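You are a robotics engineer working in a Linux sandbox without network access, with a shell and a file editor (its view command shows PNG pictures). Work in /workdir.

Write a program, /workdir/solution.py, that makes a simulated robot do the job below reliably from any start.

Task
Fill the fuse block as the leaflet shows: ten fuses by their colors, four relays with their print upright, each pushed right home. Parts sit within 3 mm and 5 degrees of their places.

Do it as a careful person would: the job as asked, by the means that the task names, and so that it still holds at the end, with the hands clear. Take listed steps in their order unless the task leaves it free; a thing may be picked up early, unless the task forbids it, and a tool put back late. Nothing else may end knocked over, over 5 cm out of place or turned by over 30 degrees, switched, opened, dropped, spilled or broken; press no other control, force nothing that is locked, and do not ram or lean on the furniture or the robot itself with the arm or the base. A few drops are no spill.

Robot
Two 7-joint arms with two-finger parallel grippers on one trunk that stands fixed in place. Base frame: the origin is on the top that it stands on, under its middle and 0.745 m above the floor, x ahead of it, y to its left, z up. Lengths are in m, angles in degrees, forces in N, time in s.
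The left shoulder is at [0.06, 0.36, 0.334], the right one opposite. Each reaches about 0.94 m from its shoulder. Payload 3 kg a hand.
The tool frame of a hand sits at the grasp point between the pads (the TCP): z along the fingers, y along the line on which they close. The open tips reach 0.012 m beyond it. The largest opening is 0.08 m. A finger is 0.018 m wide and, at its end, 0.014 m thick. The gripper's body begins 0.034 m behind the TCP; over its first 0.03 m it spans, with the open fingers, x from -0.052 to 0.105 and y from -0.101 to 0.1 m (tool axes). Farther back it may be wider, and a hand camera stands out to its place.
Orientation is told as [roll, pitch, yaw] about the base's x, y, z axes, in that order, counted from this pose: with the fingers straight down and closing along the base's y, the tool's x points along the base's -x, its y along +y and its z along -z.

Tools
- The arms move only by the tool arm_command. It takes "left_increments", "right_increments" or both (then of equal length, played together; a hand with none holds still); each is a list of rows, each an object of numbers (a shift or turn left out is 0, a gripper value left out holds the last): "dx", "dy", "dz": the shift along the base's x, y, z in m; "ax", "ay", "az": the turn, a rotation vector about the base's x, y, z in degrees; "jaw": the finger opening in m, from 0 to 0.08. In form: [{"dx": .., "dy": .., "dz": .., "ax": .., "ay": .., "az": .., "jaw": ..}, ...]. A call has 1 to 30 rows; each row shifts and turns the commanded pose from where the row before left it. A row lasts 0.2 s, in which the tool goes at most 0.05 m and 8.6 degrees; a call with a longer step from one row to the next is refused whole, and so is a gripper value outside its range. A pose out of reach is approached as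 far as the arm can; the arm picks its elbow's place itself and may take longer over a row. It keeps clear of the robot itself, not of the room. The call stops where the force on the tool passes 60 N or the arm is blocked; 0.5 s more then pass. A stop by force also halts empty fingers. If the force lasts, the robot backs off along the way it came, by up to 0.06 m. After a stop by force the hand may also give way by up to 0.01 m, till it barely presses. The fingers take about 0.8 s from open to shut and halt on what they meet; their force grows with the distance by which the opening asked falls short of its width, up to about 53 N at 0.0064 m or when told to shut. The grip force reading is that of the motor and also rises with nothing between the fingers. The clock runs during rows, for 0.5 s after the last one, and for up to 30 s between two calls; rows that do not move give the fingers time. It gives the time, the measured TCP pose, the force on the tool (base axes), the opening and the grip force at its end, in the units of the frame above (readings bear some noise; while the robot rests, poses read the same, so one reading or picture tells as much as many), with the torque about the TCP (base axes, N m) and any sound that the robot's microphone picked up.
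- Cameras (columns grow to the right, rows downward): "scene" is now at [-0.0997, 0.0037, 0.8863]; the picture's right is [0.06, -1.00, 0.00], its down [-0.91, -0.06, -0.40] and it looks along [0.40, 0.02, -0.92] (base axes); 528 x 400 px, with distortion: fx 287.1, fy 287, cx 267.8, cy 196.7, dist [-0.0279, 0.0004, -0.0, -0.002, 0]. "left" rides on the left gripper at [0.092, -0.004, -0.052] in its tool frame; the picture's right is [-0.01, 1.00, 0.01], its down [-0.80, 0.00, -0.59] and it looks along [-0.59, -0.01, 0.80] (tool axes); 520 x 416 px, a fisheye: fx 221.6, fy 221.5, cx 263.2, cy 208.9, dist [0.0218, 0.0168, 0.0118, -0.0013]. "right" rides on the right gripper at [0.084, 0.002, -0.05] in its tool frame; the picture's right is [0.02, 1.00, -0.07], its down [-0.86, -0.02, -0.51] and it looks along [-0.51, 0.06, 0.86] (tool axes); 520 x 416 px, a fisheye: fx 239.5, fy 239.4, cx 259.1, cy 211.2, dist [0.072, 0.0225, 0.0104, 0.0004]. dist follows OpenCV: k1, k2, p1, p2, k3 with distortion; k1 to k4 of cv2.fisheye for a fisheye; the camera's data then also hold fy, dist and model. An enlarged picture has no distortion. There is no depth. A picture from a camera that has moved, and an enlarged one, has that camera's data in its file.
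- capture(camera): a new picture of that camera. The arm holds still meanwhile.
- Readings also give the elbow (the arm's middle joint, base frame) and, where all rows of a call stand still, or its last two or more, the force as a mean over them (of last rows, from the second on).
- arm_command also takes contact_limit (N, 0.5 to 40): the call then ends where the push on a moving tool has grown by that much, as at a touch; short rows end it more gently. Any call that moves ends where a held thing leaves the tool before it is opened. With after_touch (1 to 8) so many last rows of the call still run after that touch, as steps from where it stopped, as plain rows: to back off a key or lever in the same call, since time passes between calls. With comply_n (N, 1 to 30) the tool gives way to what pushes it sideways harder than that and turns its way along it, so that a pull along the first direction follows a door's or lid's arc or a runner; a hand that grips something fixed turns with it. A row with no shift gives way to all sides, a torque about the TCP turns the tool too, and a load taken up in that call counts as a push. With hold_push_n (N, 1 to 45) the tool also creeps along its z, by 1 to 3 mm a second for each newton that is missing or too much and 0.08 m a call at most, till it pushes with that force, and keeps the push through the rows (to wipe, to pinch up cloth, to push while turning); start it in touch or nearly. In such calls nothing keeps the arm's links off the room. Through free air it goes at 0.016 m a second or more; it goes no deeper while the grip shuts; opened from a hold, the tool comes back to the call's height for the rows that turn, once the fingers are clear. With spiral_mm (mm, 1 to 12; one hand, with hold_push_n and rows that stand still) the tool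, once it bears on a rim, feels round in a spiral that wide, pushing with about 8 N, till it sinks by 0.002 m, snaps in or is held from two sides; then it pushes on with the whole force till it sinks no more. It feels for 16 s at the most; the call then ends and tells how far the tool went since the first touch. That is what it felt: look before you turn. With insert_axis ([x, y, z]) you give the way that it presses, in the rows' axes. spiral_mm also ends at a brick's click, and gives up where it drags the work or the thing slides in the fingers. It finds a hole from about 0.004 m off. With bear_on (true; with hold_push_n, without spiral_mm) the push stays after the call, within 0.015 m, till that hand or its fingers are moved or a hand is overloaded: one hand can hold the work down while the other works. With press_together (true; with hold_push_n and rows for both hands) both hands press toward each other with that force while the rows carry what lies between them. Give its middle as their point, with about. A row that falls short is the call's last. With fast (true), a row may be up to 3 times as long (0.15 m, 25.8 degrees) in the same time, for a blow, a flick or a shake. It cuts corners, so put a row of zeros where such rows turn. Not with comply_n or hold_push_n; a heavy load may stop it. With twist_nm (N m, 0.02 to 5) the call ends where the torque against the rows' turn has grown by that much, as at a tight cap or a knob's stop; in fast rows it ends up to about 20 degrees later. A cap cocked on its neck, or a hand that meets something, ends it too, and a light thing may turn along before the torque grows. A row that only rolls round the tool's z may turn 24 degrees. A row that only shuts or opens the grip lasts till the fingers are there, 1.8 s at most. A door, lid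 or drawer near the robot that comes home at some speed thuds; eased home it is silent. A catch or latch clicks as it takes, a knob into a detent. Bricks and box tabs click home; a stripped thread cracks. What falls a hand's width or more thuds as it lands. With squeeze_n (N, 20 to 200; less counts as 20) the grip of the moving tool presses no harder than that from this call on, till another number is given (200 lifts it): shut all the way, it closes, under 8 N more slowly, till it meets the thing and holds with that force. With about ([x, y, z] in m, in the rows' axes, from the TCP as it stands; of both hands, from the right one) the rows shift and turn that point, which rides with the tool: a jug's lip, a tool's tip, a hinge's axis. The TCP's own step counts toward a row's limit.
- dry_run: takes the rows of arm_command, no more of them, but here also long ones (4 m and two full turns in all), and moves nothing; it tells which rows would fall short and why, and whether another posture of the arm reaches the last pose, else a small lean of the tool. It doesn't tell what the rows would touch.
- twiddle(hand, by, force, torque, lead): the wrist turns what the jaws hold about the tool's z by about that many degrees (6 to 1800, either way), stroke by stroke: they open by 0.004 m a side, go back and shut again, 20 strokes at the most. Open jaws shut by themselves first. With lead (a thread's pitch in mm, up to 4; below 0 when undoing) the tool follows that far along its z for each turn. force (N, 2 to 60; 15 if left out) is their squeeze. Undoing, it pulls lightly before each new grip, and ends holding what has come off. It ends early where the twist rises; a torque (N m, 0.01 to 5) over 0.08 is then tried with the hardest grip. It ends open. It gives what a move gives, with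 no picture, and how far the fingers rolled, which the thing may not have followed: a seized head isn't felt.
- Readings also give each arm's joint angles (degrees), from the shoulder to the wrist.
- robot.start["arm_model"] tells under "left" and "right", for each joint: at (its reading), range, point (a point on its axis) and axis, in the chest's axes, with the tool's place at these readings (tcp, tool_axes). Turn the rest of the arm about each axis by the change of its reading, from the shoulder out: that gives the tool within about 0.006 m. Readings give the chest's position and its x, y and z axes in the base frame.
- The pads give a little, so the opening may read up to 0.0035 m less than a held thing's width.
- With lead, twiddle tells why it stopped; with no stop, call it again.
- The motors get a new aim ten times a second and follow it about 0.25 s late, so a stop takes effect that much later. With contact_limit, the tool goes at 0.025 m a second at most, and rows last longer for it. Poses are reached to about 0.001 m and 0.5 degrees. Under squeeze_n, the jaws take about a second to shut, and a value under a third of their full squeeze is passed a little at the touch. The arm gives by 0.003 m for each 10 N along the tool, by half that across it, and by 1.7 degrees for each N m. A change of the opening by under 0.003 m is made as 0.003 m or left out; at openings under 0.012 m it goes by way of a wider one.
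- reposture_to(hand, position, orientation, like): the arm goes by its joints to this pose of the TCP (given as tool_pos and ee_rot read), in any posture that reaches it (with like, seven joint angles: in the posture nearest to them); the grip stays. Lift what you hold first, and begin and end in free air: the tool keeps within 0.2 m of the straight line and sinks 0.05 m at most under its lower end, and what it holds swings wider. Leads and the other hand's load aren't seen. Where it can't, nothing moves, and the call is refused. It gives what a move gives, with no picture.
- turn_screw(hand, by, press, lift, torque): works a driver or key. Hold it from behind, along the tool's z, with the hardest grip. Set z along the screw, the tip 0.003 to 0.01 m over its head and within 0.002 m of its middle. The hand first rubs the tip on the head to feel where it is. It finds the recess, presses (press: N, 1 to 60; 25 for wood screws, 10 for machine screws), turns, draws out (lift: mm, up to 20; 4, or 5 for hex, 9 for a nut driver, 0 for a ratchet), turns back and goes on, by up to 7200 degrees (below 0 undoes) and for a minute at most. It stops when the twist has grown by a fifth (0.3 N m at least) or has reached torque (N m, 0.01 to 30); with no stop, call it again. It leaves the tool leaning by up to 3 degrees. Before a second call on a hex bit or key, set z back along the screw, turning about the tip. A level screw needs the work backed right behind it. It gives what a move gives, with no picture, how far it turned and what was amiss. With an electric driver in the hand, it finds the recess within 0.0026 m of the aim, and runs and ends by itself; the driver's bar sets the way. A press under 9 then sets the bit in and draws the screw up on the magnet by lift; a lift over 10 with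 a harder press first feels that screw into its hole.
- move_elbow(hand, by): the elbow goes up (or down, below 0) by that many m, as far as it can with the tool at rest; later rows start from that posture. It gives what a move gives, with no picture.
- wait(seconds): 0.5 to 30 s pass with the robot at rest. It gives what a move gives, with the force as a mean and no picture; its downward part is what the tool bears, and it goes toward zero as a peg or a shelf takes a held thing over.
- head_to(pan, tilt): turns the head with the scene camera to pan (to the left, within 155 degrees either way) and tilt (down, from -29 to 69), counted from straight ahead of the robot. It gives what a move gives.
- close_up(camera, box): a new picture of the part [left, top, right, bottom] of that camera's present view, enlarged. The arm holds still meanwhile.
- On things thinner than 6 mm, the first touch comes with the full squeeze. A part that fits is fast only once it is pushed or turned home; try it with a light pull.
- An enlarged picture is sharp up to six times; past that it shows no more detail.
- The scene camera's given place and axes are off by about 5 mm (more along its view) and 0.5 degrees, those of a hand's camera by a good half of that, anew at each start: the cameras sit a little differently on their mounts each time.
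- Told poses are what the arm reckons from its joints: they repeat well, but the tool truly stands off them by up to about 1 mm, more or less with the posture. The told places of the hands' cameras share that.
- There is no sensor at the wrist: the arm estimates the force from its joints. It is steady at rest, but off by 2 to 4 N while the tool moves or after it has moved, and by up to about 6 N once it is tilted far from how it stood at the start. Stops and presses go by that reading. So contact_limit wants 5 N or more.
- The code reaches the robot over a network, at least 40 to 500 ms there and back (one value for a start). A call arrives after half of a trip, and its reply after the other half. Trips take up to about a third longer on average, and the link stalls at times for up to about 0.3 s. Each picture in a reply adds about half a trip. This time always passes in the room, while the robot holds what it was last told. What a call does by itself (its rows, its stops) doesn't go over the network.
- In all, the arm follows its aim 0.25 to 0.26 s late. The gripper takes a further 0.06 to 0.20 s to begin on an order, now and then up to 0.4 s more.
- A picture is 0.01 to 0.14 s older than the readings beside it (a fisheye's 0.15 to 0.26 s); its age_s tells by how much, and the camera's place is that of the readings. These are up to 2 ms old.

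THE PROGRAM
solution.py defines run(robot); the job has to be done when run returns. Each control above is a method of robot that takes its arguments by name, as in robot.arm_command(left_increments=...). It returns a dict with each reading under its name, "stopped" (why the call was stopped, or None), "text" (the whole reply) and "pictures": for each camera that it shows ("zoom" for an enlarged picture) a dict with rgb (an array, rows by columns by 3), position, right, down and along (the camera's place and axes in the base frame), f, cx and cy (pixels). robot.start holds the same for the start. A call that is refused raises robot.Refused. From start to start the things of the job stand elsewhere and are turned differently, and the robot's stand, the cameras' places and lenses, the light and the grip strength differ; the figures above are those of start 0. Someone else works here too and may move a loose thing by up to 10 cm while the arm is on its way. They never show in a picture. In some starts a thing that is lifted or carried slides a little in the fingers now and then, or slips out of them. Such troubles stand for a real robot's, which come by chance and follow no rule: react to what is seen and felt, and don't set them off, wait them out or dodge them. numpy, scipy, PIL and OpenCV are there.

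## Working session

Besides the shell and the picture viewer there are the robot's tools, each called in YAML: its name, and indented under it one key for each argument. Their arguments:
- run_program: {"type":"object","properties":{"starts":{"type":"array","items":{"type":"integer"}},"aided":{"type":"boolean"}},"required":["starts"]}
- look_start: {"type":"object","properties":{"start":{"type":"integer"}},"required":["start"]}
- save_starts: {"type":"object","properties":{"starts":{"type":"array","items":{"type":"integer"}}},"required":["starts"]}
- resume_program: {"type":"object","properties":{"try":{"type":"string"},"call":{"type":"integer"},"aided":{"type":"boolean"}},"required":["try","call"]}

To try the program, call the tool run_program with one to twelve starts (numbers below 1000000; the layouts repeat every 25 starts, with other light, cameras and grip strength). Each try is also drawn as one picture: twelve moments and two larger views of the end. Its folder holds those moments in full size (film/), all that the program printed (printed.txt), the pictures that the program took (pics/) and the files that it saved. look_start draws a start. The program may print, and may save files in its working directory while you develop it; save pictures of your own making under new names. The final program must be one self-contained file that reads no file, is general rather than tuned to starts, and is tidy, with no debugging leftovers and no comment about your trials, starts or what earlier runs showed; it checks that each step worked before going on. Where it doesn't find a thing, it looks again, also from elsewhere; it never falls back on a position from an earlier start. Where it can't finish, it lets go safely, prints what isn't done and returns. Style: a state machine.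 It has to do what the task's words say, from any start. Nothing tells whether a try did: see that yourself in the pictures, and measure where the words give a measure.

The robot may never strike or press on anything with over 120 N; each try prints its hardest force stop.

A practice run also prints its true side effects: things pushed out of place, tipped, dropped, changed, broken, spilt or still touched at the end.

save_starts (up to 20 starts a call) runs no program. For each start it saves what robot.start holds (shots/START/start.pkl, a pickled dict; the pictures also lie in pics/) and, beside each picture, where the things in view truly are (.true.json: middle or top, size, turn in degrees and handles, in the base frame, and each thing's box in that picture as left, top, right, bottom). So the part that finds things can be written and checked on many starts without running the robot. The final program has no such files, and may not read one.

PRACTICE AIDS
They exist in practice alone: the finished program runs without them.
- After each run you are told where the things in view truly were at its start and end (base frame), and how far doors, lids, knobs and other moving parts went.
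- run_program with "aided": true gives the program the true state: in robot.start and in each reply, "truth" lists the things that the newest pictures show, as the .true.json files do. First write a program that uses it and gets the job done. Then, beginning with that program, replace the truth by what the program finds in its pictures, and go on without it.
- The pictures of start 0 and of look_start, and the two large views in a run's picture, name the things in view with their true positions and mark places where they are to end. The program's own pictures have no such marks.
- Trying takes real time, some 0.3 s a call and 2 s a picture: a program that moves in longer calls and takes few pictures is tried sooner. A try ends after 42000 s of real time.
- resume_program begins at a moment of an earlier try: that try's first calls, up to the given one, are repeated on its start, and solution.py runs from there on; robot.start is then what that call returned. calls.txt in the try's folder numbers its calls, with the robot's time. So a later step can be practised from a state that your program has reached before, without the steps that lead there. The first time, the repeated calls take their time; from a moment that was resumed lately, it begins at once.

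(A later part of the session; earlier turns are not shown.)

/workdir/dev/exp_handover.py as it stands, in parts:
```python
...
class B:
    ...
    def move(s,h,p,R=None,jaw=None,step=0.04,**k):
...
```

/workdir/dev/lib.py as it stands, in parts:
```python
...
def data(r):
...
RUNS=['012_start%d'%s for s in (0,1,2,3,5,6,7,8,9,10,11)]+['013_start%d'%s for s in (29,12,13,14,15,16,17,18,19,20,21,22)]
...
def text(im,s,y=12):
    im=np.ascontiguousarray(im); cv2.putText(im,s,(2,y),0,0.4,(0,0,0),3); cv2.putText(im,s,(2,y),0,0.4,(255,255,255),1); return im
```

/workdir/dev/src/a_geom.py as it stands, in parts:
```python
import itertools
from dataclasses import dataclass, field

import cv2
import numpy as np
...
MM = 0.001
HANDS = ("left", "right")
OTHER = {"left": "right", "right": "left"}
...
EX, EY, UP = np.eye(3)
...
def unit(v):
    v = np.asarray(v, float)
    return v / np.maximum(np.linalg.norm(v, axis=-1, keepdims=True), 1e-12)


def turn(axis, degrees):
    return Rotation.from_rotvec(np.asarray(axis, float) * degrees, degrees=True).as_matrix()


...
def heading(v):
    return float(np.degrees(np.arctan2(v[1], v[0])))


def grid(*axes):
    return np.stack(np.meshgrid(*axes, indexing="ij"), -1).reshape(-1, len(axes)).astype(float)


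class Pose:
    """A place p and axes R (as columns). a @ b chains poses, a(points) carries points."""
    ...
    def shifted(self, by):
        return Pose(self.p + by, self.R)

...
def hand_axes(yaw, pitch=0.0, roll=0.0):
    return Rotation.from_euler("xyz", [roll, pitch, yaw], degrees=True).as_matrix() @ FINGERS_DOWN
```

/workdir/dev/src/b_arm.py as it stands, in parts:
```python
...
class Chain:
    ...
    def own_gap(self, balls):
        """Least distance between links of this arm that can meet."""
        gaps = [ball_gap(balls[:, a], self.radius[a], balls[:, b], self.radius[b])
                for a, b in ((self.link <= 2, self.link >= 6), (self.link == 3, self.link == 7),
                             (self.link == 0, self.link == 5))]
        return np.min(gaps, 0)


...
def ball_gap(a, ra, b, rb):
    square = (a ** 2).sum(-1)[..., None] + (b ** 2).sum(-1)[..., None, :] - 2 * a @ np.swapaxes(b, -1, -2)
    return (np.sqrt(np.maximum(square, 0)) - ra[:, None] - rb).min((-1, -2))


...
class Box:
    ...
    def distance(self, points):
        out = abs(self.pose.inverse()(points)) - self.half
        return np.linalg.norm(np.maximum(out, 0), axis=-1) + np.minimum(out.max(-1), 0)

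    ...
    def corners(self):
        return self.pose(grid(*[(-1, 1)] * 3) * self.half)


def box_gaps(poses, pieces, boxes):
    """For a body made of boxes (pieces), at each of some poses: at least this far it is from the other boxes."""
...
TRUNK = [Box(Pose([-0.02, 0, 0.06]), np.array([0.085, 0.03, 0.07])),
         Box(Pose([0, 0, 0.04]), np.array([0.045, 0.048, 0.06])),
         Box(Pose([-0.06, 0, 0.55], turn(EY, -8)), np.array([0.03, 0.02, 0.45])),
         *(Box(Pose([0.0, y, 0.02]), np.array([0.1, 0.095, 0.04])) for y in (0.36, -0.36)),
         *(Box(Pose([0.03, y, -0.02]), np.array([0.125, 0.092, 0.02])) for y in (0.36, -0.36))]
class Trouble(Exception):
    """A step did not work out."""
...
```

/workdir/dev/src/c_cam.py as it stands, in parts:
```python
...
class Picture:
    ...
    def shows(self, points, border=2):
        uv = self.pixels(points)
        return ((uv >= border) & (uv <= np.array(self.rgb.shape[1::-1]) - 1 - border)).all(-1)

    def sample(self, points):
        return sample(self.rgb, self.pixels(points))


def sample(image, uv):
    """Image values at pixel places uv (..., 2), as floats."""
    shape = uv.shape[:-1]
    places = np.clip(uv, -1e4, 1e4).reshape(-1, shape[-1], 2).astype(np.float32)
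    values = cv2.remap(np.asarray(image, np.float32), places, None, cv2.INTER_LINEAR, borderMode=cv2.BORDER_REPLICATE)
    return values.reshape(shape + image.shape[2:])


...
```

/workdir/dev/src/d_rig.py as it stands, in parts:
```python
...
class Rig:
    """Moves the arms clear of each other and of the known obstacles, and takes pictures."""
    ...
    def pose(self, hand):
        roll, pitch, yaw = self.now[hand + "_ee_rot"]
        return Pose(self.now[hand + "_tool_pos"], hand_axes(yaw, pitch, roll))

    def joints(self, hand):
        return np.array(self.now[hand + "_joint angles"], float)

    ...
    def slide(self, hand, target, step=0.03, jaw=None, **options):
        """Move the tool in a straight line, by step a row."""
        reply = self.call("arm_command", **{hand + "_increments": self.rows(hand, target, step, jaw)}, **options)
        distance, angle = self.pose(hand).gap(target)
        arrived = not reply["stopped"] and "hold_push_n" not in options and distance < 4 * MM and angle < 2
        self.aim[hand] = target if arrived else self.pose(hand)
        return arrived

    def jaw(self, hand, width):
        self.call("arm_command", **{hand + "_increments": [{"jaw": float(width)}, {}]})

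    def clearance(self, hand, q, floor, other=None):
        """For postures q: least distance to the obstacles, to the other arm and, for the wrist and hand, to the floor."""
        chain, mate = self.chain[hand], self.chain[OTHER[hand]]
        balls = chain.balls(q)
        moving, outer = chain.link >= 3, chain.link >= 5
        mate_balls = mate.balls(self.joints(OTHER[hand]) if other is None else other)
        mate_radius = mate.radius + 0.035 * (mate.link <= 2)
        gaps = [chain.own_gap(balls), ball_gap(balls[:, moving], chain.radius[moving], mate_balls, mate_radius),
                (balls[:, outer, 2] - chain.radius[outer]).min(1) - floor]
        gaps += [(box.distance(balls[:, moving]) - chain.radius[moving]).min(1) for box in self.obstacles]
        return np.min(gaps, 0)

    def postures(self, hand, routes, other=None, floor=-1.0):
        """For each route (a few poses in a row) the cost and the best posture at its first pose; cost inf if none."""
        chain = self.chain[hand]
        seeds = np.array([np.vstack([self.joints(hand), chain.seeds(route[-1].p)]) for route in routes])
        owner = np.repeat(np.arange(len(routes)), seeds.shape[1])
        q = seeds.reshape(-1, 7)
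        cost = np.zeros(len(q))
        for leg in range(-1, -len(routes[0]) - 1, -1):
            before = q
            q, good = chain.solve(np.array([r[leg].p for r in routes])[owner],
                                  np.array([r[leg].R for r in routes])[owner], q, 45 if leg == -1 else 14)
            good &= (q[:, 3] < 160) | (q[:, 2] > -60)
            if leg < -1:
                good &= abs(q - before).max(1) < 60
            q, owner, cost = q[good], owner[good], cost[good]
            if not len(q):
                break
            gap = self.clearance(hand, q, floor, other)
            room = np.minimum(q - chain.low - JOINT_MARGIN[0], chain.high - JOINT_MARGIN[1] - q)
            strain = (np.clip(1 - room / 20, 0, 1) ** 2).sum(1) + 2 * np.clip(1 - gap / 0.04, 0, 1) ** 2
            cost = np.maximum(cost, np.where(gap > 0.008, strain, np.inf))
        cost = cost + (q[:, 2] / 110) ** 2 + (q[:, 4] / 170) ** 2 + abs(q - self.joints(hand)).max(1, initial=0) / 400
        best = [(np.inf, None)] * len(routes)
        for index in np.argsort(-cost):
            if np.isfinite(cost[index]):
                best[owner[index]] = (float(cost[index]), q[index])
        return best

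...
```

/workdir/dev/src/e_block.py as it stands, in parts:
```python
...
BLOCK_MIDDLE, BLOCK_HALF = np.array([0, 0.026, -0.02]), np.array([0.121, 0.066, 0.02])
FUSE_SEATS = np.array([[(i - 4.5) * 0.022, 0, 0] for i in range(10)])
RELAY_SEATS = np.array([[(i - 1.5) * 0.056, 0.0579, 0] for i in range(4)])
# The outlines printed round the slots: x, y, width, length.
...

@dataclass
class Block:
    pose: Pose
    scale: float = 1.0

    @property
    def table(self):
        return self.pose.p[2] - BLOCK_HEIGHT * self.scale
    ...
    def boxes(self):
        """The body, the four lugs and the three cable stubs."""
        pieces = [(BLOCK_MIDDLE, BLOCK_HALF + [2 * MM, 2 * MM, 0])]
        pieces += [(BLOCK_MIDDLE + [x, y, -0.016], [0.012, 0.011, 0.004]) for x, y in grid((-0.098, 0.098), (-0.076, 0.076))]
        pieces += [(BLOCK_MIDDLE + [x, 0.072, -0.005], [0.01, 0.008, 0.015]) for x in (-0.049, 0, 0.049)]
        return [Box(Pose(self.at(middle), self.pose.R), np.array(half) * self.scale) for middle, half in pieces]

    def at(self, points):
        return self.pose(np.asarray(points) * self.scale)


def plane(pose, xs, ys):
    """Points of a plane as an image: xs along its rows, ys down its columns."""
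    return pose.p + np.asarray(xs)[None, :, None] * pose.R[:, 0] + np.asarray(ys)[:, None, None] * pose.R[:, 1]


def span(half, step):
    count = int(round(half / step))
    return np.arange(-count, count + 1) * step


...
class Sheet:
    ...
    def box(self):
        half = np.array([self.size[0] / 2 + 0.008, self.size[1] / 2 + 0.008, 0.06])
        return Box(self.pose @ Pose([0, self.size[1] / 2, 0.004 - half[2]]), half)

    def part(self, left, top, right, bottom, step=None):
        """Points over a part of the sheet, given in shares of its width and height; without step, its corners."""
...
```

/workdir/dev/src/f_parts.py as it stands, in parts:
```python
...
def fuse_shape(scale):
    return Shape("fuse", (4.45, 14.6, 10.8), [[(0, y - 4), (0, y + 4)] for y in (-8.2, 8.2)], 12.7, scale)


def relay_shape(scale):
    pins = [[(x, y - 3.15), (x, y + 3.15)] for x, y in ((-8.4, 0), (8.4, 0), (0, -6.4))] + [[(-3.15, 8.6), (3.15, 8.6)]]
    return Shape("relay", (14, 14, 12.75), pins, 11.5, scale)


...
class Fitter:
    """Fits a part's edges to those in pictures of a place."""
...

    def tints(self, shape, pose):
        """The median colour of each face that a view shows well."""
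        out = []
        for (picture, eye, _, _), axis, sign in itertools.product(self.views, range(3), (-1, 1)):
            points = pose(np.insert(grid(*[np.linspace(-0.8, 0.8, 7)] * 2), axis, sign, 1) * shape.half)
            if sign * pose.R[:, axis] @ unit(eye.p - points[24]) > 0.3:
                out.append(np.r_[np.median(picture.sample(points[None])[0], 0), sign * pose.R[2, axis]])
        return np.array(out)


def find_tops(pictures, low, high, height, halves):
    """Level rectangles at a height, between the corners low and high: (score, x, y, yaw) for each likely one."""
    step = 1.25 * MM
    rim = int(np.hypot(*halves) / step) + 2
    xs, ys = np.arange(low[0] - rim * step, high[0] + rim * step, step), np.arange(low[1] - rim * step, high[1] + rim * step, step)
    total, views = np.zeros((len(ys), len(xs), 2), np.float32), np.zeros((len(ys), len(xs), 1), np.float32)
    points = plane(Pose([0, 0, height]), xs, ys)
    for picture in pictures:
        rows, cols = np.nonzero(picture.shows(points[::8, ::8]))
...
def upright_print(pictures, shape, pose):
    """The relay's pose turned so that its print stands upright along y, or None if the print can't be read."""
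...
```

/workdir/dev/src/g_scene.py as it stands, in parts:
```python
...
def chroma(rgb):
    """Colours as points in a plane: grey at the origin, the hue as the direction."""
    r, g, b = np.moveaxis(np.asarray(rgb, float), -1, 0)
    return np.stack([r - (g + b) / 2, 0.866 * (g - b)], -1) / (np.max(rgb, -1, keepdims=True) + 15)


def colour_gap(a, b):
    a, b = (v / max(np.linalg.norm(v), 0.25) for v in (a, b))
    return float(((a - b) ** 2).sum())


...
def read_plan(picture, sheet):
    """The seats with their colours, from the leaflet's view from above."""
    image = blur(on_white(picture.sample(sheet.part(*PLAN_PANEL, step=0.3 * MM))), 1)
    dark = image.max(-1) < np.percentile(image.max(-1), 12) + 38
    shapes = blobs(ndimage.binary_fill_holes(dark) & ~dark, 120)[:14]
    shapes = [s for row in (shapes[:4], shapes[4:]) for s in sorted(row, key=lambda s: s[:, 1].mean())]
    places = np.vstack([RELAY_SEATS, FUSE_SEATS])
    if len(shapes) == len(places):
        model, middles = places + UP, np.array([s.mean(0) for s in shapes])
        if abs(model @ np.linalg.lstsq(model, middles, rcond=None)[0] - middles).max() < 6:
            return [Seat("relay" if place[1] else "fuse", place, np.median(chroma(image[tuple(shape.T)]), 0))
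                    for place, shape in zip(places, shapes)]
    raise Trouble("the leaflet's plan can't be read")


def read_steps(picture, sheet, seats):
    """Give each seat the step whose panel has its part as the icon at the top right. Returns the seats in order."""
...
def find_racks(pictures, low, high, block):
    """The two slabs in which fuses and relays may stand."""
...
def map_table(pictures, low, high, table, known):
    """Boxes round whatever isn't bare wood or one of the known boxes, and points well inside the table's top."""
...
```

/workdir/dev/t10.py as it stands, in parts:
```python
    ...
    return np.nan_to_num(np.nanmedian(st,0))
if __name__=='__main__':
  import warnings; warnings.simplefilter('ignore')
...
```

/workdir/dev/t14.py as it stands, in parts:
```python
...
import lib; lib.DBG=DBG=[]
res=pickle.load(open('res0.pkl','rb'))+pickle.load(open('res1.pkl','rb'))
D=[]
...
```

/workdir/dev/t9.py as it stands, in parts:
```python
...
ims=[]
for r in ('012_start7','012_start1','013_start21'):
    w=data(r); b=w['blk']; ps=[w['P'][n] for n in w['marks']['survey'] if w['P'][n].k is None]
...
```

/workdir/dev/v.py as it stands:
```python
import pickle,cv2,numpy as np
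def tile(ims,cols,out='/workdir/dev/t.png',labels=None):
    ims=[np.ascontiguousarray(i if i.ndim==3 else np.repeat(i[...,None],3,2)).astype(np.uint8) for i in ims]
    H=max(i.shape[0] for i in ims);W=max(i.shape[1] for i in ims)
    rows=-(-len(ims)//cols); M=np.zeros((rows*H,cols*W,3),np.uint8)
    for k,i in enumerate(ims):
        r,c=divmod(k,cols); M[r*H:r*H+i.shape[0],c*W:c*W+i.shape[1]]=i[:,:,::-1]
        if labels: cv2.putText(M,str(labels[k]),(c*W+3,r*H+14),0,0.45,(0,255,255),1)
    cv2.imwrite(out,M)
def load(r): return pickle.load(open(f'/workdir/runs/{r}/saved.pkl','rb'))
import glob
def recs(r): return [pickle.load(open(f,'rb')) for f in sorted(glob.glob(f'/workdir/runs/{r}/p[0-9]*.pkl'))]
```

View /workdir/dev/t.png

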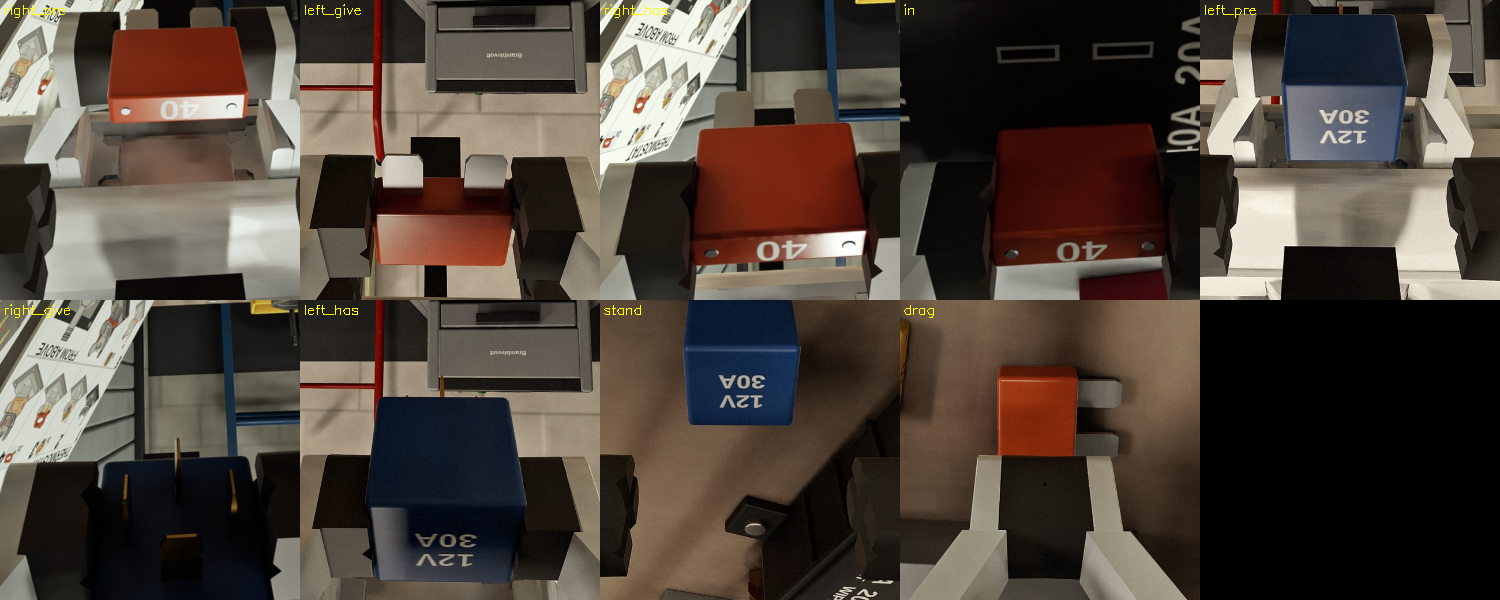

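```bash
cd /workdir/dev; python - <<'E'
s=open('src/f_parts.py').read()
a=s.index("    def tints(self"); b=s.index("def find_tops")
s=s[:a]+'''    def colour(self, shape, pose):
        """The colour of the part's upper face, mainly from the views without glare."""
        axis = abs(pose.R[2]).argmax()
        face = np.insert(grid(*[np.linspace(-0.8, 0.8, 7)] * 2), axis, np.sign(pose.R[2, axis]), 1) * shape.half
        colours, weights = [], []
        for picture, *_ in self.views:
            rgb = np.median(picture.sample(pose(face)[None])[0], 0)
            colours.append(chroma(rgb / picture.mount.white))
            weights.append(0.05 if rgb.max() > 252 else 1.0)
        return np.average(colours, 0, weights)


'''+s[b:]
open('src/f_parts.py','w').write(s)
s=open('src/g_scene.py').read()
s=s.replace('''@dataclass
class Seat:
    kind: str
    place: np.ndarray
    colour: np.ndarray
    step: int = 0
''','''@dataclass(eq=False)
class Seat:
    kind: str
    number: int
    colour: np.ndarray
    step: int = 0
    filled: bool = False
    tries: int = 0
    presses: int = 0

    def __str__(self):
        return f"{self.kind} {self.number + 1} from the left"
''')
s=s.replace('''            return [Seat("relay" if place[1] else "fuse", place, np.median(chroma(image[tuple(shape.T)]), 0))
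                    for place, shape in zip(places, shapes)]''','''            names = [(kind, number) for kind in SEATS for number in range(len(SEATS[kind]))]
            return [Seat(*name, np.median(chroma(image[tuple(shape.T)]), 0)) for name, shape in zip(names, shapes)]''')
s=s.replace("np.vstack([RELAY_SEATS, FUSE_SEATS])","np.vstack(list(SEATS.values()))")
open('src/g_scene.py','w').write(s)
s=open('src/e_block.py').read()
s=s.replace('''FUSE_SEATS = np.array([[(i - 4.5) * 0.022, 0, 0] for i in range(10)])
RELAY_SEATS = np.array([[(i - 1.5) * 0.056, 0.0579, 0] for i in range(4)])''','''SEATS = {"relay": np.array([[(i - 1.5) * 0.056, 0.0579, 0] for i in range(4)]),
         "fuse": np.array([[(i - 4.5) * 0.022, 0, 0] for i in range(10)])}''').replace("FUSE_SEATS",'SEATS["fuse"]').replace("RELAY_SEATS",'SEATS["relay"]')
open('src/e_block.py','w').write(s)
s=open('src/d_rig.py').read()
a=s.index("    def clearance("); b=s.index("    def postures(")
s=s[:a]+'''    def clearance(self, hand, q, floor, other=None, with_gripper=True):
        """For postures q: the least distance to the obstacles, the other arm and, for the hand, the height floor."""
        chain, mate = self.chain[hand], self.chain[OTHER[hand]]
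        balls = chain.balls(q)
        moving = (chain.link >= 3) & (with_gripper | (chain.radius > 0.04))
        mate_balls = mate.balls(self.joints(OTHER[hand]) if other is None else other)
        mate_radius = mate.radius + 0.035 * (mate.link <= 2)
        lowest = np.where(chain.link == 7, floor, max(floor, self.floor - 0.04)) + chain.radius
        gaps = [chain.own_gap(balls), ball_gap(balls[:, moving], chain.radius[moving], mate_balls, mate_radius),
                (balls[:, moving, 2] - lowest[moving]).min(1)]
        gaps += [(box.distance(balls[:, moving]) - chain.radius[moving]).min(1) for box in self.obstacles]
        return np.min(gaps, 0)

'''+s[b:]
s=s.replace("gap = self.clearance(hand, q, floor, other)","gap = self.clearance(hand, q, floor, other, with_gripper=leg == -len(routes[0]))")
s=s.replace('''    def jaw(self, hand, width):''','''    def move(self, hand, target, step=0.03, jaw=None):
        if not self.slide(hand, target, step, jaw):
            raise Trouble(f"the {hand} hand fell short: {self.now['stopped']}")

    def jaw(self, hand, width):''')
open('src/d_rig.py','w').write(s)
s=open('src/a_geom.py').read()
s=s.replace("from dataclasses import dataclass, field\n","from dataclasses import dataclass\nfrom enum import Enum, auto\n")
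open('src/a_geom.py','w').write(s)
E
cat > src/h_plan.py <<'E'


@dataclass(eq=False)
class Part:
    shape: Shape
    pose: Pose
    score: float
    colour: np.ndarray
    print_read: bool = False


class Scene:
    """What is known of the things on the table."""

    def __init__(self, block, sheets):
        self.block, self.sheets = block, sheets
        self.shapes = {"fuse": fuse_shape(block.scale), "relay": relay_shape(block.scale)}
        self.seats, self.parts, self.racks, self.clutter, self.spots = [], [], [], [], np.zeros((0, 3))

    def home(self, seat):
        """The pose of a part that is right home in a seat."""
        place = self.block.at(SEATS[seat.kind][seat.number])
        return Pose(place + self.shapes[seat.kind].half[2] * UP, self.block.pose.R)

    def solids(self):
        """Boxes for all that has a known shape, but for the loose parts."""
        seated = [Box(self.home(seat), self.shapes[seat.kind].half) for seat in self.seats if seat.filled]
        return TRUNK + [sheet.box for sheet in self.sheets] + self.block.boxes + self.racks + seated

    def screens(self, centre):
        """The boxes that may hide something at centre."""
        return [Box(box.pose, box.half - MM) for box in self.solids()[len(TRUNK):] if 0 < box.distance(centre) < 0.07]

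    def obstacles(self, without=None):
        loose = [box for part in self.parts if part is not without for box in part.shape.boxes(part.pose)]
        return self.solids() + self.clutter + loose

    def room(self, tools, opening, without=None):
        """How far a hand at each of these poses is from the table and all things on it."""
        table = Box(Pose([0, 0, self.block.table - 0.104]), np.array([2, 2, 0.1]))
        return box_gaps(tools, hand_boxes(opening), self.obstacles(without) + [table])


# ---------------------------------------------------------------- grips
# A grip is the tool's pose in the frame of the part that it holds.

TIP, PAD_BACK, PAD_HALF = 12.3 * MM, 6 * MM, 9 * MM
TRAVEL_HEIGHT = 0.1
MEETING_PLACE = np.array([0.35, 0.0, 0.17])


def hand_boxes(opening):
    """Six boxes for the fingers, then those for the rest of the hand, in the tool's frame."""
    inner = opening / 2 / MM
    spans = [((-wide, wide), (side * inner, side * (inner + thick)), along) for side in (1, -1)
             for wide, thick, along in ((9, 14.5, (-6, 12.3)), (10, 20, (-13, -6)), (11, 27, (-34, -13)))]
    spans += [((-24, 24), (-103, 103), (-130, -32)), ((-54, -24), (-20, 20), (-85, -43)),
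              ((73, 115), (-25, 25), (-90, -47)), ((24, 73), (-20, 20), (-95, -65)),
              ((-46, 46), (-46, 46), (-250, -105))]
    return [Box(Pose(ends.mean(1)), np.ptp(ends, axis=1) / 2) for ends in np.array(spans) * MM]


def pad_reach(R, direction):
    """How far the pads of a tool with axes R reach beyond the TCP in a direction."""
    across, _, along = direction @ R
    return PAD_HALF * abs(across) + max(TIP * along, -PAD_BACK * along)


def above(tool):
    """The pose straight above at which the whole hand is at travelling height."""
    lowest = min(tool(box.corners())[:, 2].min() for box in hand_boxes(0.04))
    return tool.shifted(UP * max(TRAVEL_HEIGHT + 0.012 - lowest, 0))


def grip_width(shape, grip):
    return abs(grip.R[:, 1]).round() @ (2 * shape.half + shape.pin_length * UP)


def free_top(shape, grip):
    """How much of the body's top end the pads leave free."""
    return shape.half[2] - grip.p[2] - pad_reach(grip.R, UP)


def grip_use(shape, grip):
    """What a grip is good for: to insert the part, to give it to the other hand, or only to move it."""
    camera, closing, along = grip.R[2]
    if along < -0.8 and grip.p[2] - pad_reach(grip.R, -UP) > 5 * MM - shape.half[2]:
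        return "insert"
    if abs(closing) < 0.3 and along > -0.17 and camera < 0.17 and free_top(shape, grip) > 9 * MM:
        return "give"
    return "move"


def grips(shape, pose):
    """The ways to take a resting part from above, as (cost, grip)."""
    axes, plumb = np.eye(3), abs(pose.R[2]).argmax()
    down = -axes[plumb] * np.sign(pose.R[2, plumb])
    deepest = min(2 * shape.half[plumb] - 1.8 * MM, 22 * MM)
    for closing, side in itertools.permutations({0, 1, 2} - {plumb}):
        if shape.name == "fuse" and closing == 0:
            continue
        depths = [(deepest, 0.0)] + [(d * MM, cost) for d, cost in ((14, 0.2), (8, 0.8)) if d * MM < deepest - MM]
        for flip, pitch, (depth, cost) in itertools.product((1, -1), (0, 15, -15, 28, -28, 42), depths):
            y = flip * axes[closing]
            R = turn(y, pitch) @ np.stack([np.cross(y, down), y, down], 1)
            grip = Pose(down * (depth - shape.half[plumb] - pad_reach(R, down)), R)
            cost += abs(pitch) / 30
            if closing == 2:
                if depth == deepest and abs(pitch) < 20:
                    yield cost + 1.2, grip.shifted(-UP * shape.pin_length / 2)
                continue
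            yield cost, grip
            yield cost + 0.4, grip.shifted(6 * MM * axes[side])
            if side == 2:
                yield cost + 0.2, grip.shifted(UP * (shape.half[2] - 13.6 * MM - pad_reach(R, UP)))
            else:
                yield cost + 0.4, grip.shifted(-6 * MM * axes[side])


def taking_grip(shape, giving):
    """The grip from the top with which the other hand takes a part over."""
    y = -giving.R[:, 1].round()
    depth = min(free_top(shape, giving) - 2.5 * MM, 13 * MM)
    return Pose(UP * (shape.half[2] - depth + TIP), np.stack([np.cross(UP, y), y, -UP], 1))


def ways_down(shape, grip):
    """For laying a held part down: its axes as it is let go, and as it then comes to rest."""
    ways = []
    for pitch in range(-25, 45, 5):
        held = hand_axes(0, pitch) @ grip.R.T
        plumb = held[:, 0 if shape.name == "fuse" else (abs(held[2]) - [0, 0, held[2, 2] < 0]).argmax()]
        fall = Rotation.align_vectors(UP, plumb * np.sign(plumb[2] + 1e-9))[0]
        ways.append((fall.magnitude() + abs(pitch) / 1000, held, fall.as_matrix() @ held))
    tilt, held, resting = min(ways, key=lambda way: way[0])
    return (resting if tilt < 0.12 else held), resting


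# ---------------------------------------------------------------- planning

@dataclass
class Plan:
    """A hand's job at the table: the tool's pose, the posture above it, and what else that job needs."""
    cost: float
    hand: str = None
    tool: Pose = None
    posture: np.ndarray = None
    opening: float = 0.0
    grip: Pose = None
    goal: Pose = None

    def __bool__(self):
        return bool(np.isfinite(self.cost))


def cheapest(plans):
    return min(plans, key=lambda plan: plan.cost, default=Plan(np.inf))


class Planner:
    def __init__(self, rig, scene):
        self.rig, self.scene = rig, scene
        self.failed = []
        self.insert_costs = {}

    def reachable(self, plans, most=10):
        """Of the cheapest plans for each hand, those that its arm can do, with their postures."""
        for plan in plans:
            gaps = [plan.tool.gap(old.tool) for old in self.failed if old.hand == plan.hand]
            plan.cost += 3 * sum(distance < 0.015 and angle < 20 for distance, angle in gaps)
        good = []
        for hand in HANDS:
            own = sorted((plan for plan in plans if plan and plan.hand == hand), key=lambda plan: plan.cost)
            own = [plan for plan in own if np.linalg.norm(plan.tool.p - self.rig.chain[hand].point[0]) < 0.92][:most]
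            routes = [[above(plan.tool), plan.tool] for plan in own]
            for plan, (cost, posture) in zip(own, own and self.rig.postures(hand, routes, self.rig.parked[OTHER[hand]])):
                plan.cost, plan.posture = plan.cost + cost, posture
            good += [plan for plan in own if plan]
        return good

    def insertion(self, hand, grip, seat, part):
        shape = part.shape
        goals = [self.scene.home(seat) @ Pose(R=turn(UP, half)) for half in ((0, 180) if seat.kind == "fuse" else (0,))]
        opening = grip_width(shape, grip) + 6 * MM
        room = self.scene.room([goal @ grip for goal in goals], opening, part)
        return cheapest(self.reachable([Plan(0.0, hand, goal @ grip, opening=opening, goal=goal)
                                        for goal, gap in zip(goals, room) if gap > MM]))

    def onward_cost(self, hand, grip, seat, part):
        """The cost of getting the part into its seat from this grip. A relay can be stood down and taken anew."""
        handed = grip_use(part.shape, grip) == "give"
        if handed:
            hand, grip = OTHER[hand], taking_grip(part.shape, grip)
        key = (hand, seat, *grip.R.round(2).ravel(), *grip.p.round(3))
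        if key not in self.insert_costs:
            self.insert_costs[key] = self.insertion(hand, grip, seat, part).cost
        return min(self.insert_costs[key], 5.0 if handed and seat.kind == "relay" else np.inf)

    def pick(self, part, pose, seat=None):
        """How to take a part that rests at pose: so that it can go on to seat or, without one, anyhow."""
        options = [(cost, grip) for cost, grip in grips(part.shape, pose) if not seat or grip_use(part.shape, grip) != "move"]
        plans = []
        for width, group in itertools.groupby(options, lambda option: grip_width(part.shape, option[1])):
            group = list(group)
            tools = [pose @ grip for _, grip in group]
            slacks = np.array([6, 4, 2.5]) * MM
            margins = np.array([np.minimum(self.scene.room(tools, width + 2 * slack, part), slack - MM) for slack in slacks])
            for (cost, grip), tool, margin, slack in zip(group, tools, margins.max(0), slacks[margins.argmax(0)]):
                if margin > 0.7 * MM:
                    cost += max(0, 1.6 - margin / (2.5 * MM))
                    plans += [Plan(cost, hand, tool, opening=width + 2 * slack, grip=grip) for hand in HANDS]
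        plans.sort(key=lambda plan: plan.cost)
        for first in range(0, len(plans), 16):
            batch = plans[first:first + 16]
            for plan in batch if seat else ():
                plan.cost += self.onward_cost(plan.hand, plan.grip, seat, part)
            if best := cheapest(self.reachable(batch)):
                return best
        return Plan(np.inf)

    def laying(self, hand, grip, part, seat):
        """Where and how to lay the held part down so that it can best be taken again."""
        spots = self.scene.spots
        room = np.min([box.distance(spots) for box in self.scene.obstacles(part)], 0)
        costs = (np.linalg.norm(spots - self.rig.pose(hand).p, axis=1) + 1.5 * np.linalg.norm(spots - MEETING_PLACE, axis=1)
                 + 15 * np.clip(0.065 - room, 0, 1) + np.where(room > 0.035, 0, np.inf))
        held, resting = ways_down(part.shape, grip)
        opening = grip_width(part.shape, grip) + 10 * MM
        fingers = np.vstack([box.corners() for box in hand_boxes(opening)])
        lowest = min(part.shape.lowest(Pose(R=held)), (Pose(R=held) @ grip)(fingers)[:, 2].min() - MM)
        best = Plan(np.inf)
        for looked in range(20):
            if best.cost < 2.5 + 0.5 * looked or not np.isfinite(costs).any():
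                break
            spot = np.r_[spots[costs.argmin()][:2], self.scene.block.table]
            costs[np.linalg.norm(spots - spot, axis=1) < 0.06] = np.inf
            plans = [Plan(0.0, hand, Pose(spot - lowest * UP, yaw @ held) @ grip, opening=opening,
                          goal=Pose(spot - part.shape.lowest(Pose(R=resting)) * UP, yaw @ resting))
                     for yaw in turn(UP, np.arange(0, 360, 30)[:, None])]
            clear = self.scene.room([plan.tool for plan in plans], opening, part) > 4 * MM
            for plan in self.reachable(list(itertools.compress(plans, clear)), 12):
                if plan.cost < best.cost:
                    plan.cost += min(self.pick(part, plan.goal, seat).cost, 20)
                    best = cheapest([best, plan])
        return best

    def drag(self, part, seat):
        """How to draw a part out of a tight place, with the shut fingertips on its top."""
        pieces, others = part.shape.boxes(Pose()), self.scene.obstacles(part)
        top = part.pose.p + UP * (abs(part.pose.R[2]).round() @ part.shape.half)
        axes = [hand_axes(yaw + heading(part.pose.R[:, abs(part.pose.R[2]).argmin()]), pitch)
                for pitch, yaw in grid((0, 20, 38), range(0, 360, 30))]
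        tools = [Pose(top + UP * PAD_HALF * abs(R[2, 0]) - TIP * R[:, 2], R) for R in axes]
        best = Plan(np.inf)
        for length, way in itertools.product((0.025, 0.05, 0.09), turn(UP, np.arange(0, 360, 15)[:, None]) @ EX):
            shifts = np.arange(0, length + MM, 5 * MM)[:, None] * way
            gaps = box_gaps([part.pose.shifted(shift) for shift in shifts], pieces, others)
            if best.cost < 20 * length + 2 or gaps.min() < min(gaps[0], MM) - 0.7 * MM:
                continue
            goal = part.pose.shifted(shifts[-1])
            onward = self.pick(part, goal, seat).cost
            onward = onward if onward < 4 else min(onward, 3 + self.pick(part, goal).cost)
            room = np.min([self.scene.room([tool.shifted(shift) for tool in tools], 0.0, part) for shift in shifts[::2]], 0)
            plans = [Plan(onward + 20 * length + 2 * abs(tool.R[2, 0]) + max(0, 1 - gap / (5 * MM)), hand, tool, goal=goal)
                     for tool, gap in zip(tools, room) if gap > 0.7 * MM for hand in HANDS]
            best = cheapest([best] + self.reachable([plan for plan in plans if plan.cost < best.cost], 24))
        return best
E
cat > fake.py <<'E'
from lib import *
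class FakeRobot:
    def __init__(s,r): s.start=pickle.load(open(f'/workdir/runs/{r}/start.pkl','rb'))
def wall(x): return Box(Pose([x+0.5,0,0.5]),np.array([0.5,2,1]))
res=pickle.load(open('res0.pkl','rb'))+pickle.load(open('res1.pkl','rb'))
def setup(r):
    w=data(r); b=w['blk']; rig=Rig(FakeRobot(r)); sc=Scene(b,w['shs']); ps=[w['P'][n] for n in w['marks']['survey'] if w['P'][n].k is None]
    rig.obstacles=TRUNK+[s.box for s in w['shs']]+[wall(max(s.pose.p[0] for s in w['shs'])+0.15)]
    low=[0.03,b.pose.p[1]-0.45]; high=[0.6,b.pose.p[1]+0.65]
    s=min(w['shs'],key=lambda s:s.pose.p[1]); a,c=[w['P'][n] for n in w['marks']['leaf']]; sc.seats=read_steps(a,s,read_plan(c,s))
    sc.racks=find_racks(ps,low,high,b)
    for x in res:
        if x['r']==r:
            sh=sc.shapes[x['t']['name'].split()[-1]]; q=Pose(*x['q']); L=[w['P'][n] for n in w['marks']['look'][x['i']]]
            if sh.name=='relay': q=upright_print(L,sh,q) or q
            sc.parts.append(Part(sh,q,x['s2'],Fitter(L,q.p).colour(sh,q))); sc.parts[-1].name=x['t']['colour']
    sc.clutter,sc.spots=map_table(ps,low,high,b.table,sc.obstacles())
    return w,rig,sc,Planner(rig,sc)
if __name__=='__main__':
  for r in RUNS[int(sys.argv[1])::2]:
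    w,rig,sc,pl=setup(r); o=[]; t=time.time()
    for seat in sc.seats:
        ps=[p for p in sc.parts if p.shape.name==seat.kind]
        if not ps: continue
        p=min(ps,key=lambda p:colour_gap(p.colour,seat.colour))
        a=pl.pick(p,p.pose,seat); tag='%.1f'%a.cost
        if a.cost>4:
            a=pl.pick(p,p.pose); tag+='/M%.1f'%a.cost
            if not a: a=pl.drag(p,seat); tag+='/D%.1f(%.2f,%.2f)'%(a.cost,*p.pose.p[:2])
        o.append(tag.replace('inf','-')); sc.parts.remove(p); seat.filled=True
    print(r[9:],'%ds'%(time.time()-t),*o)
E
export OMP_NUM_THREADS=1; python fake.py 0 & python fake.py 1; wait
```

```text
1 10s 6.1/M0.9 7.2/M1.7 8.4/M3.4 6.2/M1.0 1.8 -/M-/D7.1(0.29,-0.10) 2.4 2.3 4.3/M0.4 0.7 1.8 -/M1.7 1.7 3.5
3 27s 1.1 1.4 2.3 -/M-/D9.6(0.19,-0.31) 1.1 1.9 1.0 -/M2.6 1.0 -/M0.7 0.9 0.8 0.8 -/M0.6
6 46s 0.5 1.3 -/M1.3 -/M-/D5.3(0.15,-0.22) -/M1.5 0.7 3.0 -/M-/D-(0.06,0.05) -/M2.7 0.5 -/M3.5 0.9 2.9 1.3
8 6s 0.7 1.9 -/M0.8 0.7 0.5 0.7 -/M2.3 0.7 0.5 -/M0.1 0.4 0.6 0.6 0.7
10 10s 0.5 1.2 2.3 -/M2.0 0.5 0.6 2.3 -/M-/D3.4(0.27,-0.03) 0.9 -/M0.4 -/M2.2 -/M1.3 -/M3.0 -/M1.5
29 6s 2.5 2.8 -/M5.1 1.5 -/M2.2 -/M5.3 0.7 0.8 -/M0.3 -/M1.4 -/M1.3 -/M1.4 0.6 1.2
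13 5s -/M1.4 1.4 0.9 -/M2.6 -/M2.3 0.6 -/M3.1 0.5 1.1 0.5 0.4 0.7 -/M0.4 0.9
15 4s -/M4.0 1.0 1.9 0.7 0.5 0.8 -/M2.4 1.4 0.8 -/M1.3 0.9 -/M0.6 -/M-/D-(0.38,0.03) -/M0.8
17 4s 3.2 2.1 2.7 1.7 3.1 1.0 1.1 0.6 -/M1.8 0.4 0.8 0.7 -/M1.0 1.4
19 8s 1.2 2.0 -/M1.9 -/M2.3 -/M1.6 1.2 1.1 -/M-/D5.7(0.33,-0.01) 2.0 0.7 -/M1.6 1.4 0.6 -/M-/D3.5(0.40,0.03)
21 5s 0.5 1.2 -/M1.0 0.6 0.5 -/M2.5 1.3 0.8 1.9 0.5 -/M0.9 0.5 0.6 -/M2.2
0 8s 0.8 0.5 -/M-/D5.3(0.28,-0.22) 1.7 0.8 -/M1.8 -/M1.5 -/M-/D1.6(0.20,0.06) 1.2 0.5 -/M-/D6.4(0.35,0.12) 0.4
2 9s -/M2.3 1.9 6.9/M1.7 7.4/M1.6 -/M1.9 -/M1.0 -/M4.7 -/M-/D-(0.18,-0.42) 3.0 2.0 1.9 3.0 2.5 2.5
5 66s -/M1.3 0.4 3.7 -/M-/D5.0(0.20,-0.25) 0.7 0.7 1.4 -/M2.7 0.9 0.5 -/M1.9 0.8 1.7 0.7
7 12s 1.6 0.6 1.2 -/M2.9 -/M1.4 -/M2.2 0.9 0.7 0.5 -/M1.4 0.5 0.7 0.7 0.6
9 27s 0.5 0.8 -/M1.4 -/M-/D8.3(0.19,-0.31) 0.5 1.0 -/M1.3 -/M-/D5.9(0.34,0.04) 1.0 -/M1.3 1.2 0.6 0.4 -/M0.6
11 10s -/M1.8 1.5 -/M2.8 -/M-/D10.9(0.17,-0.30) 1.0 1.5 2.2 -/M1.9 1.8 1.5 -/M2.0 1.7 -/M1.5 1.1
12 19s 2.2 4.0/M1.9 -/M1.0 -/M-/D4.8(0.33,-0.24) -/M0.9 0.6 -/M-/D4.2(0.22,0.24) -/M-/D2.7(0.32,0.04) 0.7 0.9 0.7 0.9 0.5 0.7
14 16s 1.2 0.8 1.1 1.8 0.7 0.9 -/M-/D5.2(0.18,0.24) -/M1.4 2.3 1.1 -/M0.5 0.5 -/M-/D2.3(0.40,0.09) 1.6
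16 24s 0.6 0.9 -/M-/D5.7(0.18,-0.26) -/M3.5 -/M-/D2.8(0.33,0.24) 1.5 0.8 -/M-/D6.8(0.32,0.04) -/M0.7 0.5 1.2 1.1 0.6 -/M0.6
18 6s -/M0.3 1.6 1.4 -/M3.3 0.7 1.3 1.1 -/M0.9 1.8 -/M2.0 -/M0.1 1.2 1.0 1.4
20 23s -/M-/D8.4(0.21,-0.42) -/M1.9 -/M1.8 -/M0.6 -/M0.6 1.0 0.9 0.6 -/M0.8 -/M1.3 1.8 1.3 -/M-/D2.6(0.42,-0.09) -/M-/D2.3(0.41,-0.05)
22 22s 2.9 -/M0.1 -/M-/D10.0(0.18,-0.47) -/M1.2 -/M1.8 3.4 -/M4.5 1.3 2.1 -/M-/D3.1(0.39,-0.13) -/M0.6 -/M0.7 -/M1.5 -/M-/D5.9(0.39,-0.23)
```

```bash
cd /workdir/dev
cat > t15.py <<'E'
from lib import *
ims=[]
for k,x,y in ((6,.06,.05),(15,.38,.03),(2,.18,-.42),(3,.19,-.31),(6,.15,-.22),(11,.17,-.30),(22,.18,-.47),(20,.21,-.42),(12,.33,-.24),(12,.22,.24),(0,.2,.06),(14,.18,.24),(16,.33,.24),(16,.32,.04),(10,.27,-.03)):
    r=[r for r in RUNS if r.endswith('start%d'%k)][0]; w=data(r)
    i=min(range(len(w['parts'])),key=lambda i:np.hypot(w['parts'][i]['centre'][0]-x,w['parts'][i]['centre'][1]-y))
    p=w['P'][w['marks']['look'][i][0]]
    ims.append(text(p.sample(plane(Pose(w['parts'][i]['centre'],turn(UP,-90)),span(.07,.0005),-span(.07,.0005))).astype(np.uint8),'%d %.2f %.2f'%(k,x,y)))
tile(ims,5)
E
python t15.py
```

```text
(no output)
```

View /workdir/dev/t.png

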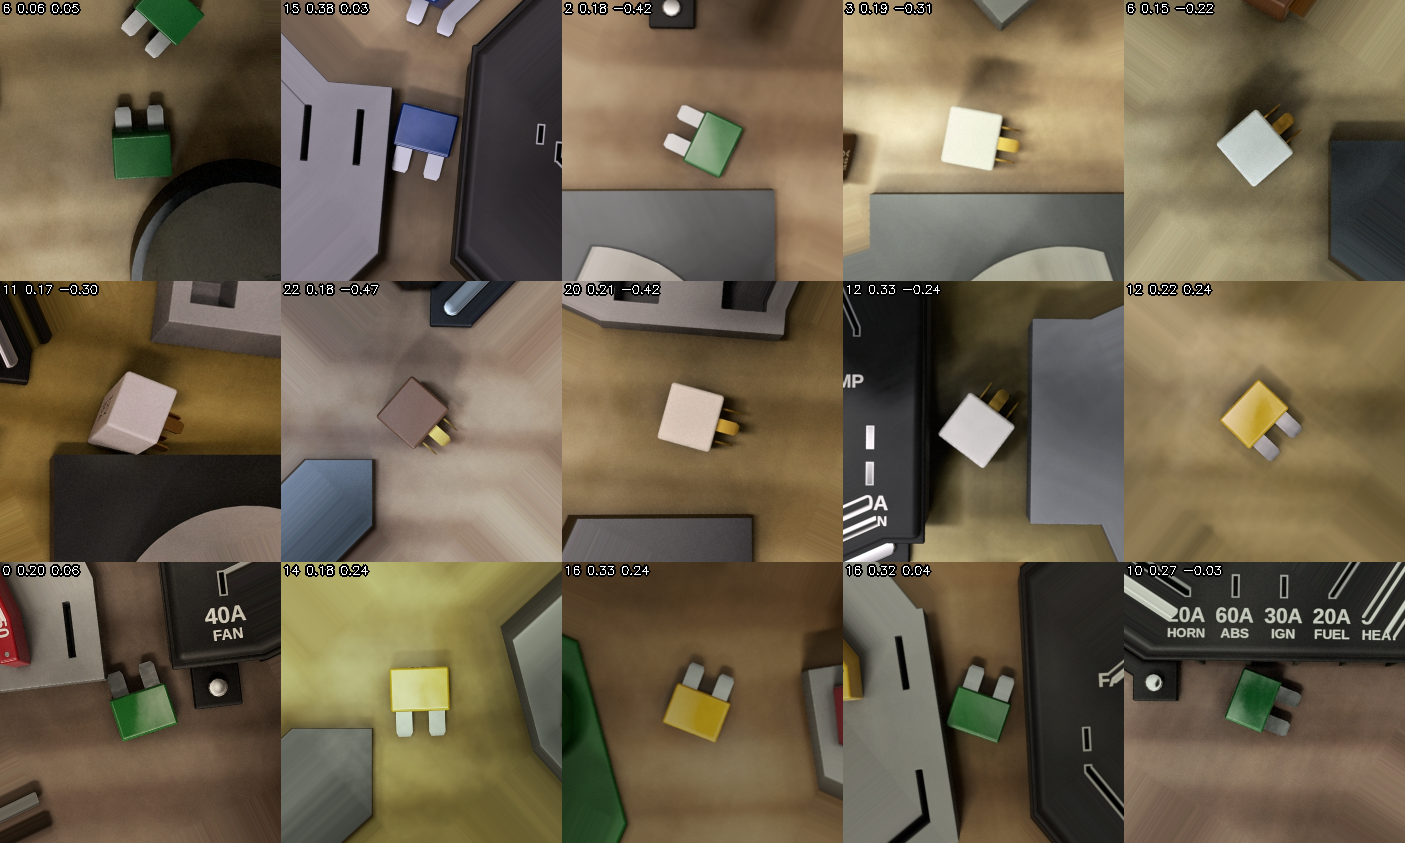

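```bash
cd /workdir/dev; cat > t16.py <<'E'
from lib import *
ims=[]; c=np.array([0,0,0.04])
for r in ('012_start6','012_start3','012_start7','012_start2','013_start12','013_start20'):
    w=data(r); ps=[p for p in w['P'].values() if p.k is not None and p.shows(c,30)]
    ps.sort(key=lambda p:abs(abs(p.pose.p[1])-0.25)+p.pose.p[0]*.5)
    for p in ps[:1]+[p for p in w['P'].values() if p.k is None and p.shows(c,-20)][:1]:
        a=unit(c-p.pose.p); rt=unit(np.cross(a,UP)); pl=Pose(c,np.stack([rt,np.cross(a,rt),a],1))
        im=p.sample(plane(pl,span(.11,.0008),span(.11,.0008))).astype(np.uint8)
        for z,rad,col in ((0,.05,(0,255,255)),(0.05,.03,(255,0,255)),(0.1,.03,(255,255,0))):
            for an in range(0,360,20):
                q=(turn(UP,an)@EX*rad+UP*z-p.pose.p)@pl.R; u=q[:2]/q[2]*np.linalg.norm(c-p.pose.p)/.0008+138; cv2.circle(im,(int(u[0]),int(u[1])),1,col,-1)
        ims.append(text(im,r[9:]+str(p.pose.p.round(2))))
tile(ims,5)
E
python t16.py; python - <<'E'
import pickle
print([list(pickle.load(open(f'/workdir/shots/{k}/start.pkl','rb'))['pictures']['scene']['position'].round(2).tolist()) for k in range(12)])
E
```

```text
[[-0.1, 0.0, 0.89], [-0.04, 0.13, 0.86], [-0.18, 0.17, 0.8], [-0.36, 0.28, 0.73], [-0.05, -0.23, 1.07], [-0.07, -0.01, 1.38], [0.23, -0.77, 0.75], [-0.04, 0.13, 1.35], [0.08, -0.71, 0.76], [0.09, -0.08, 1.0], [0.16, -0.78, 0.68], [0.14, 0.57, 0.64]]
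```

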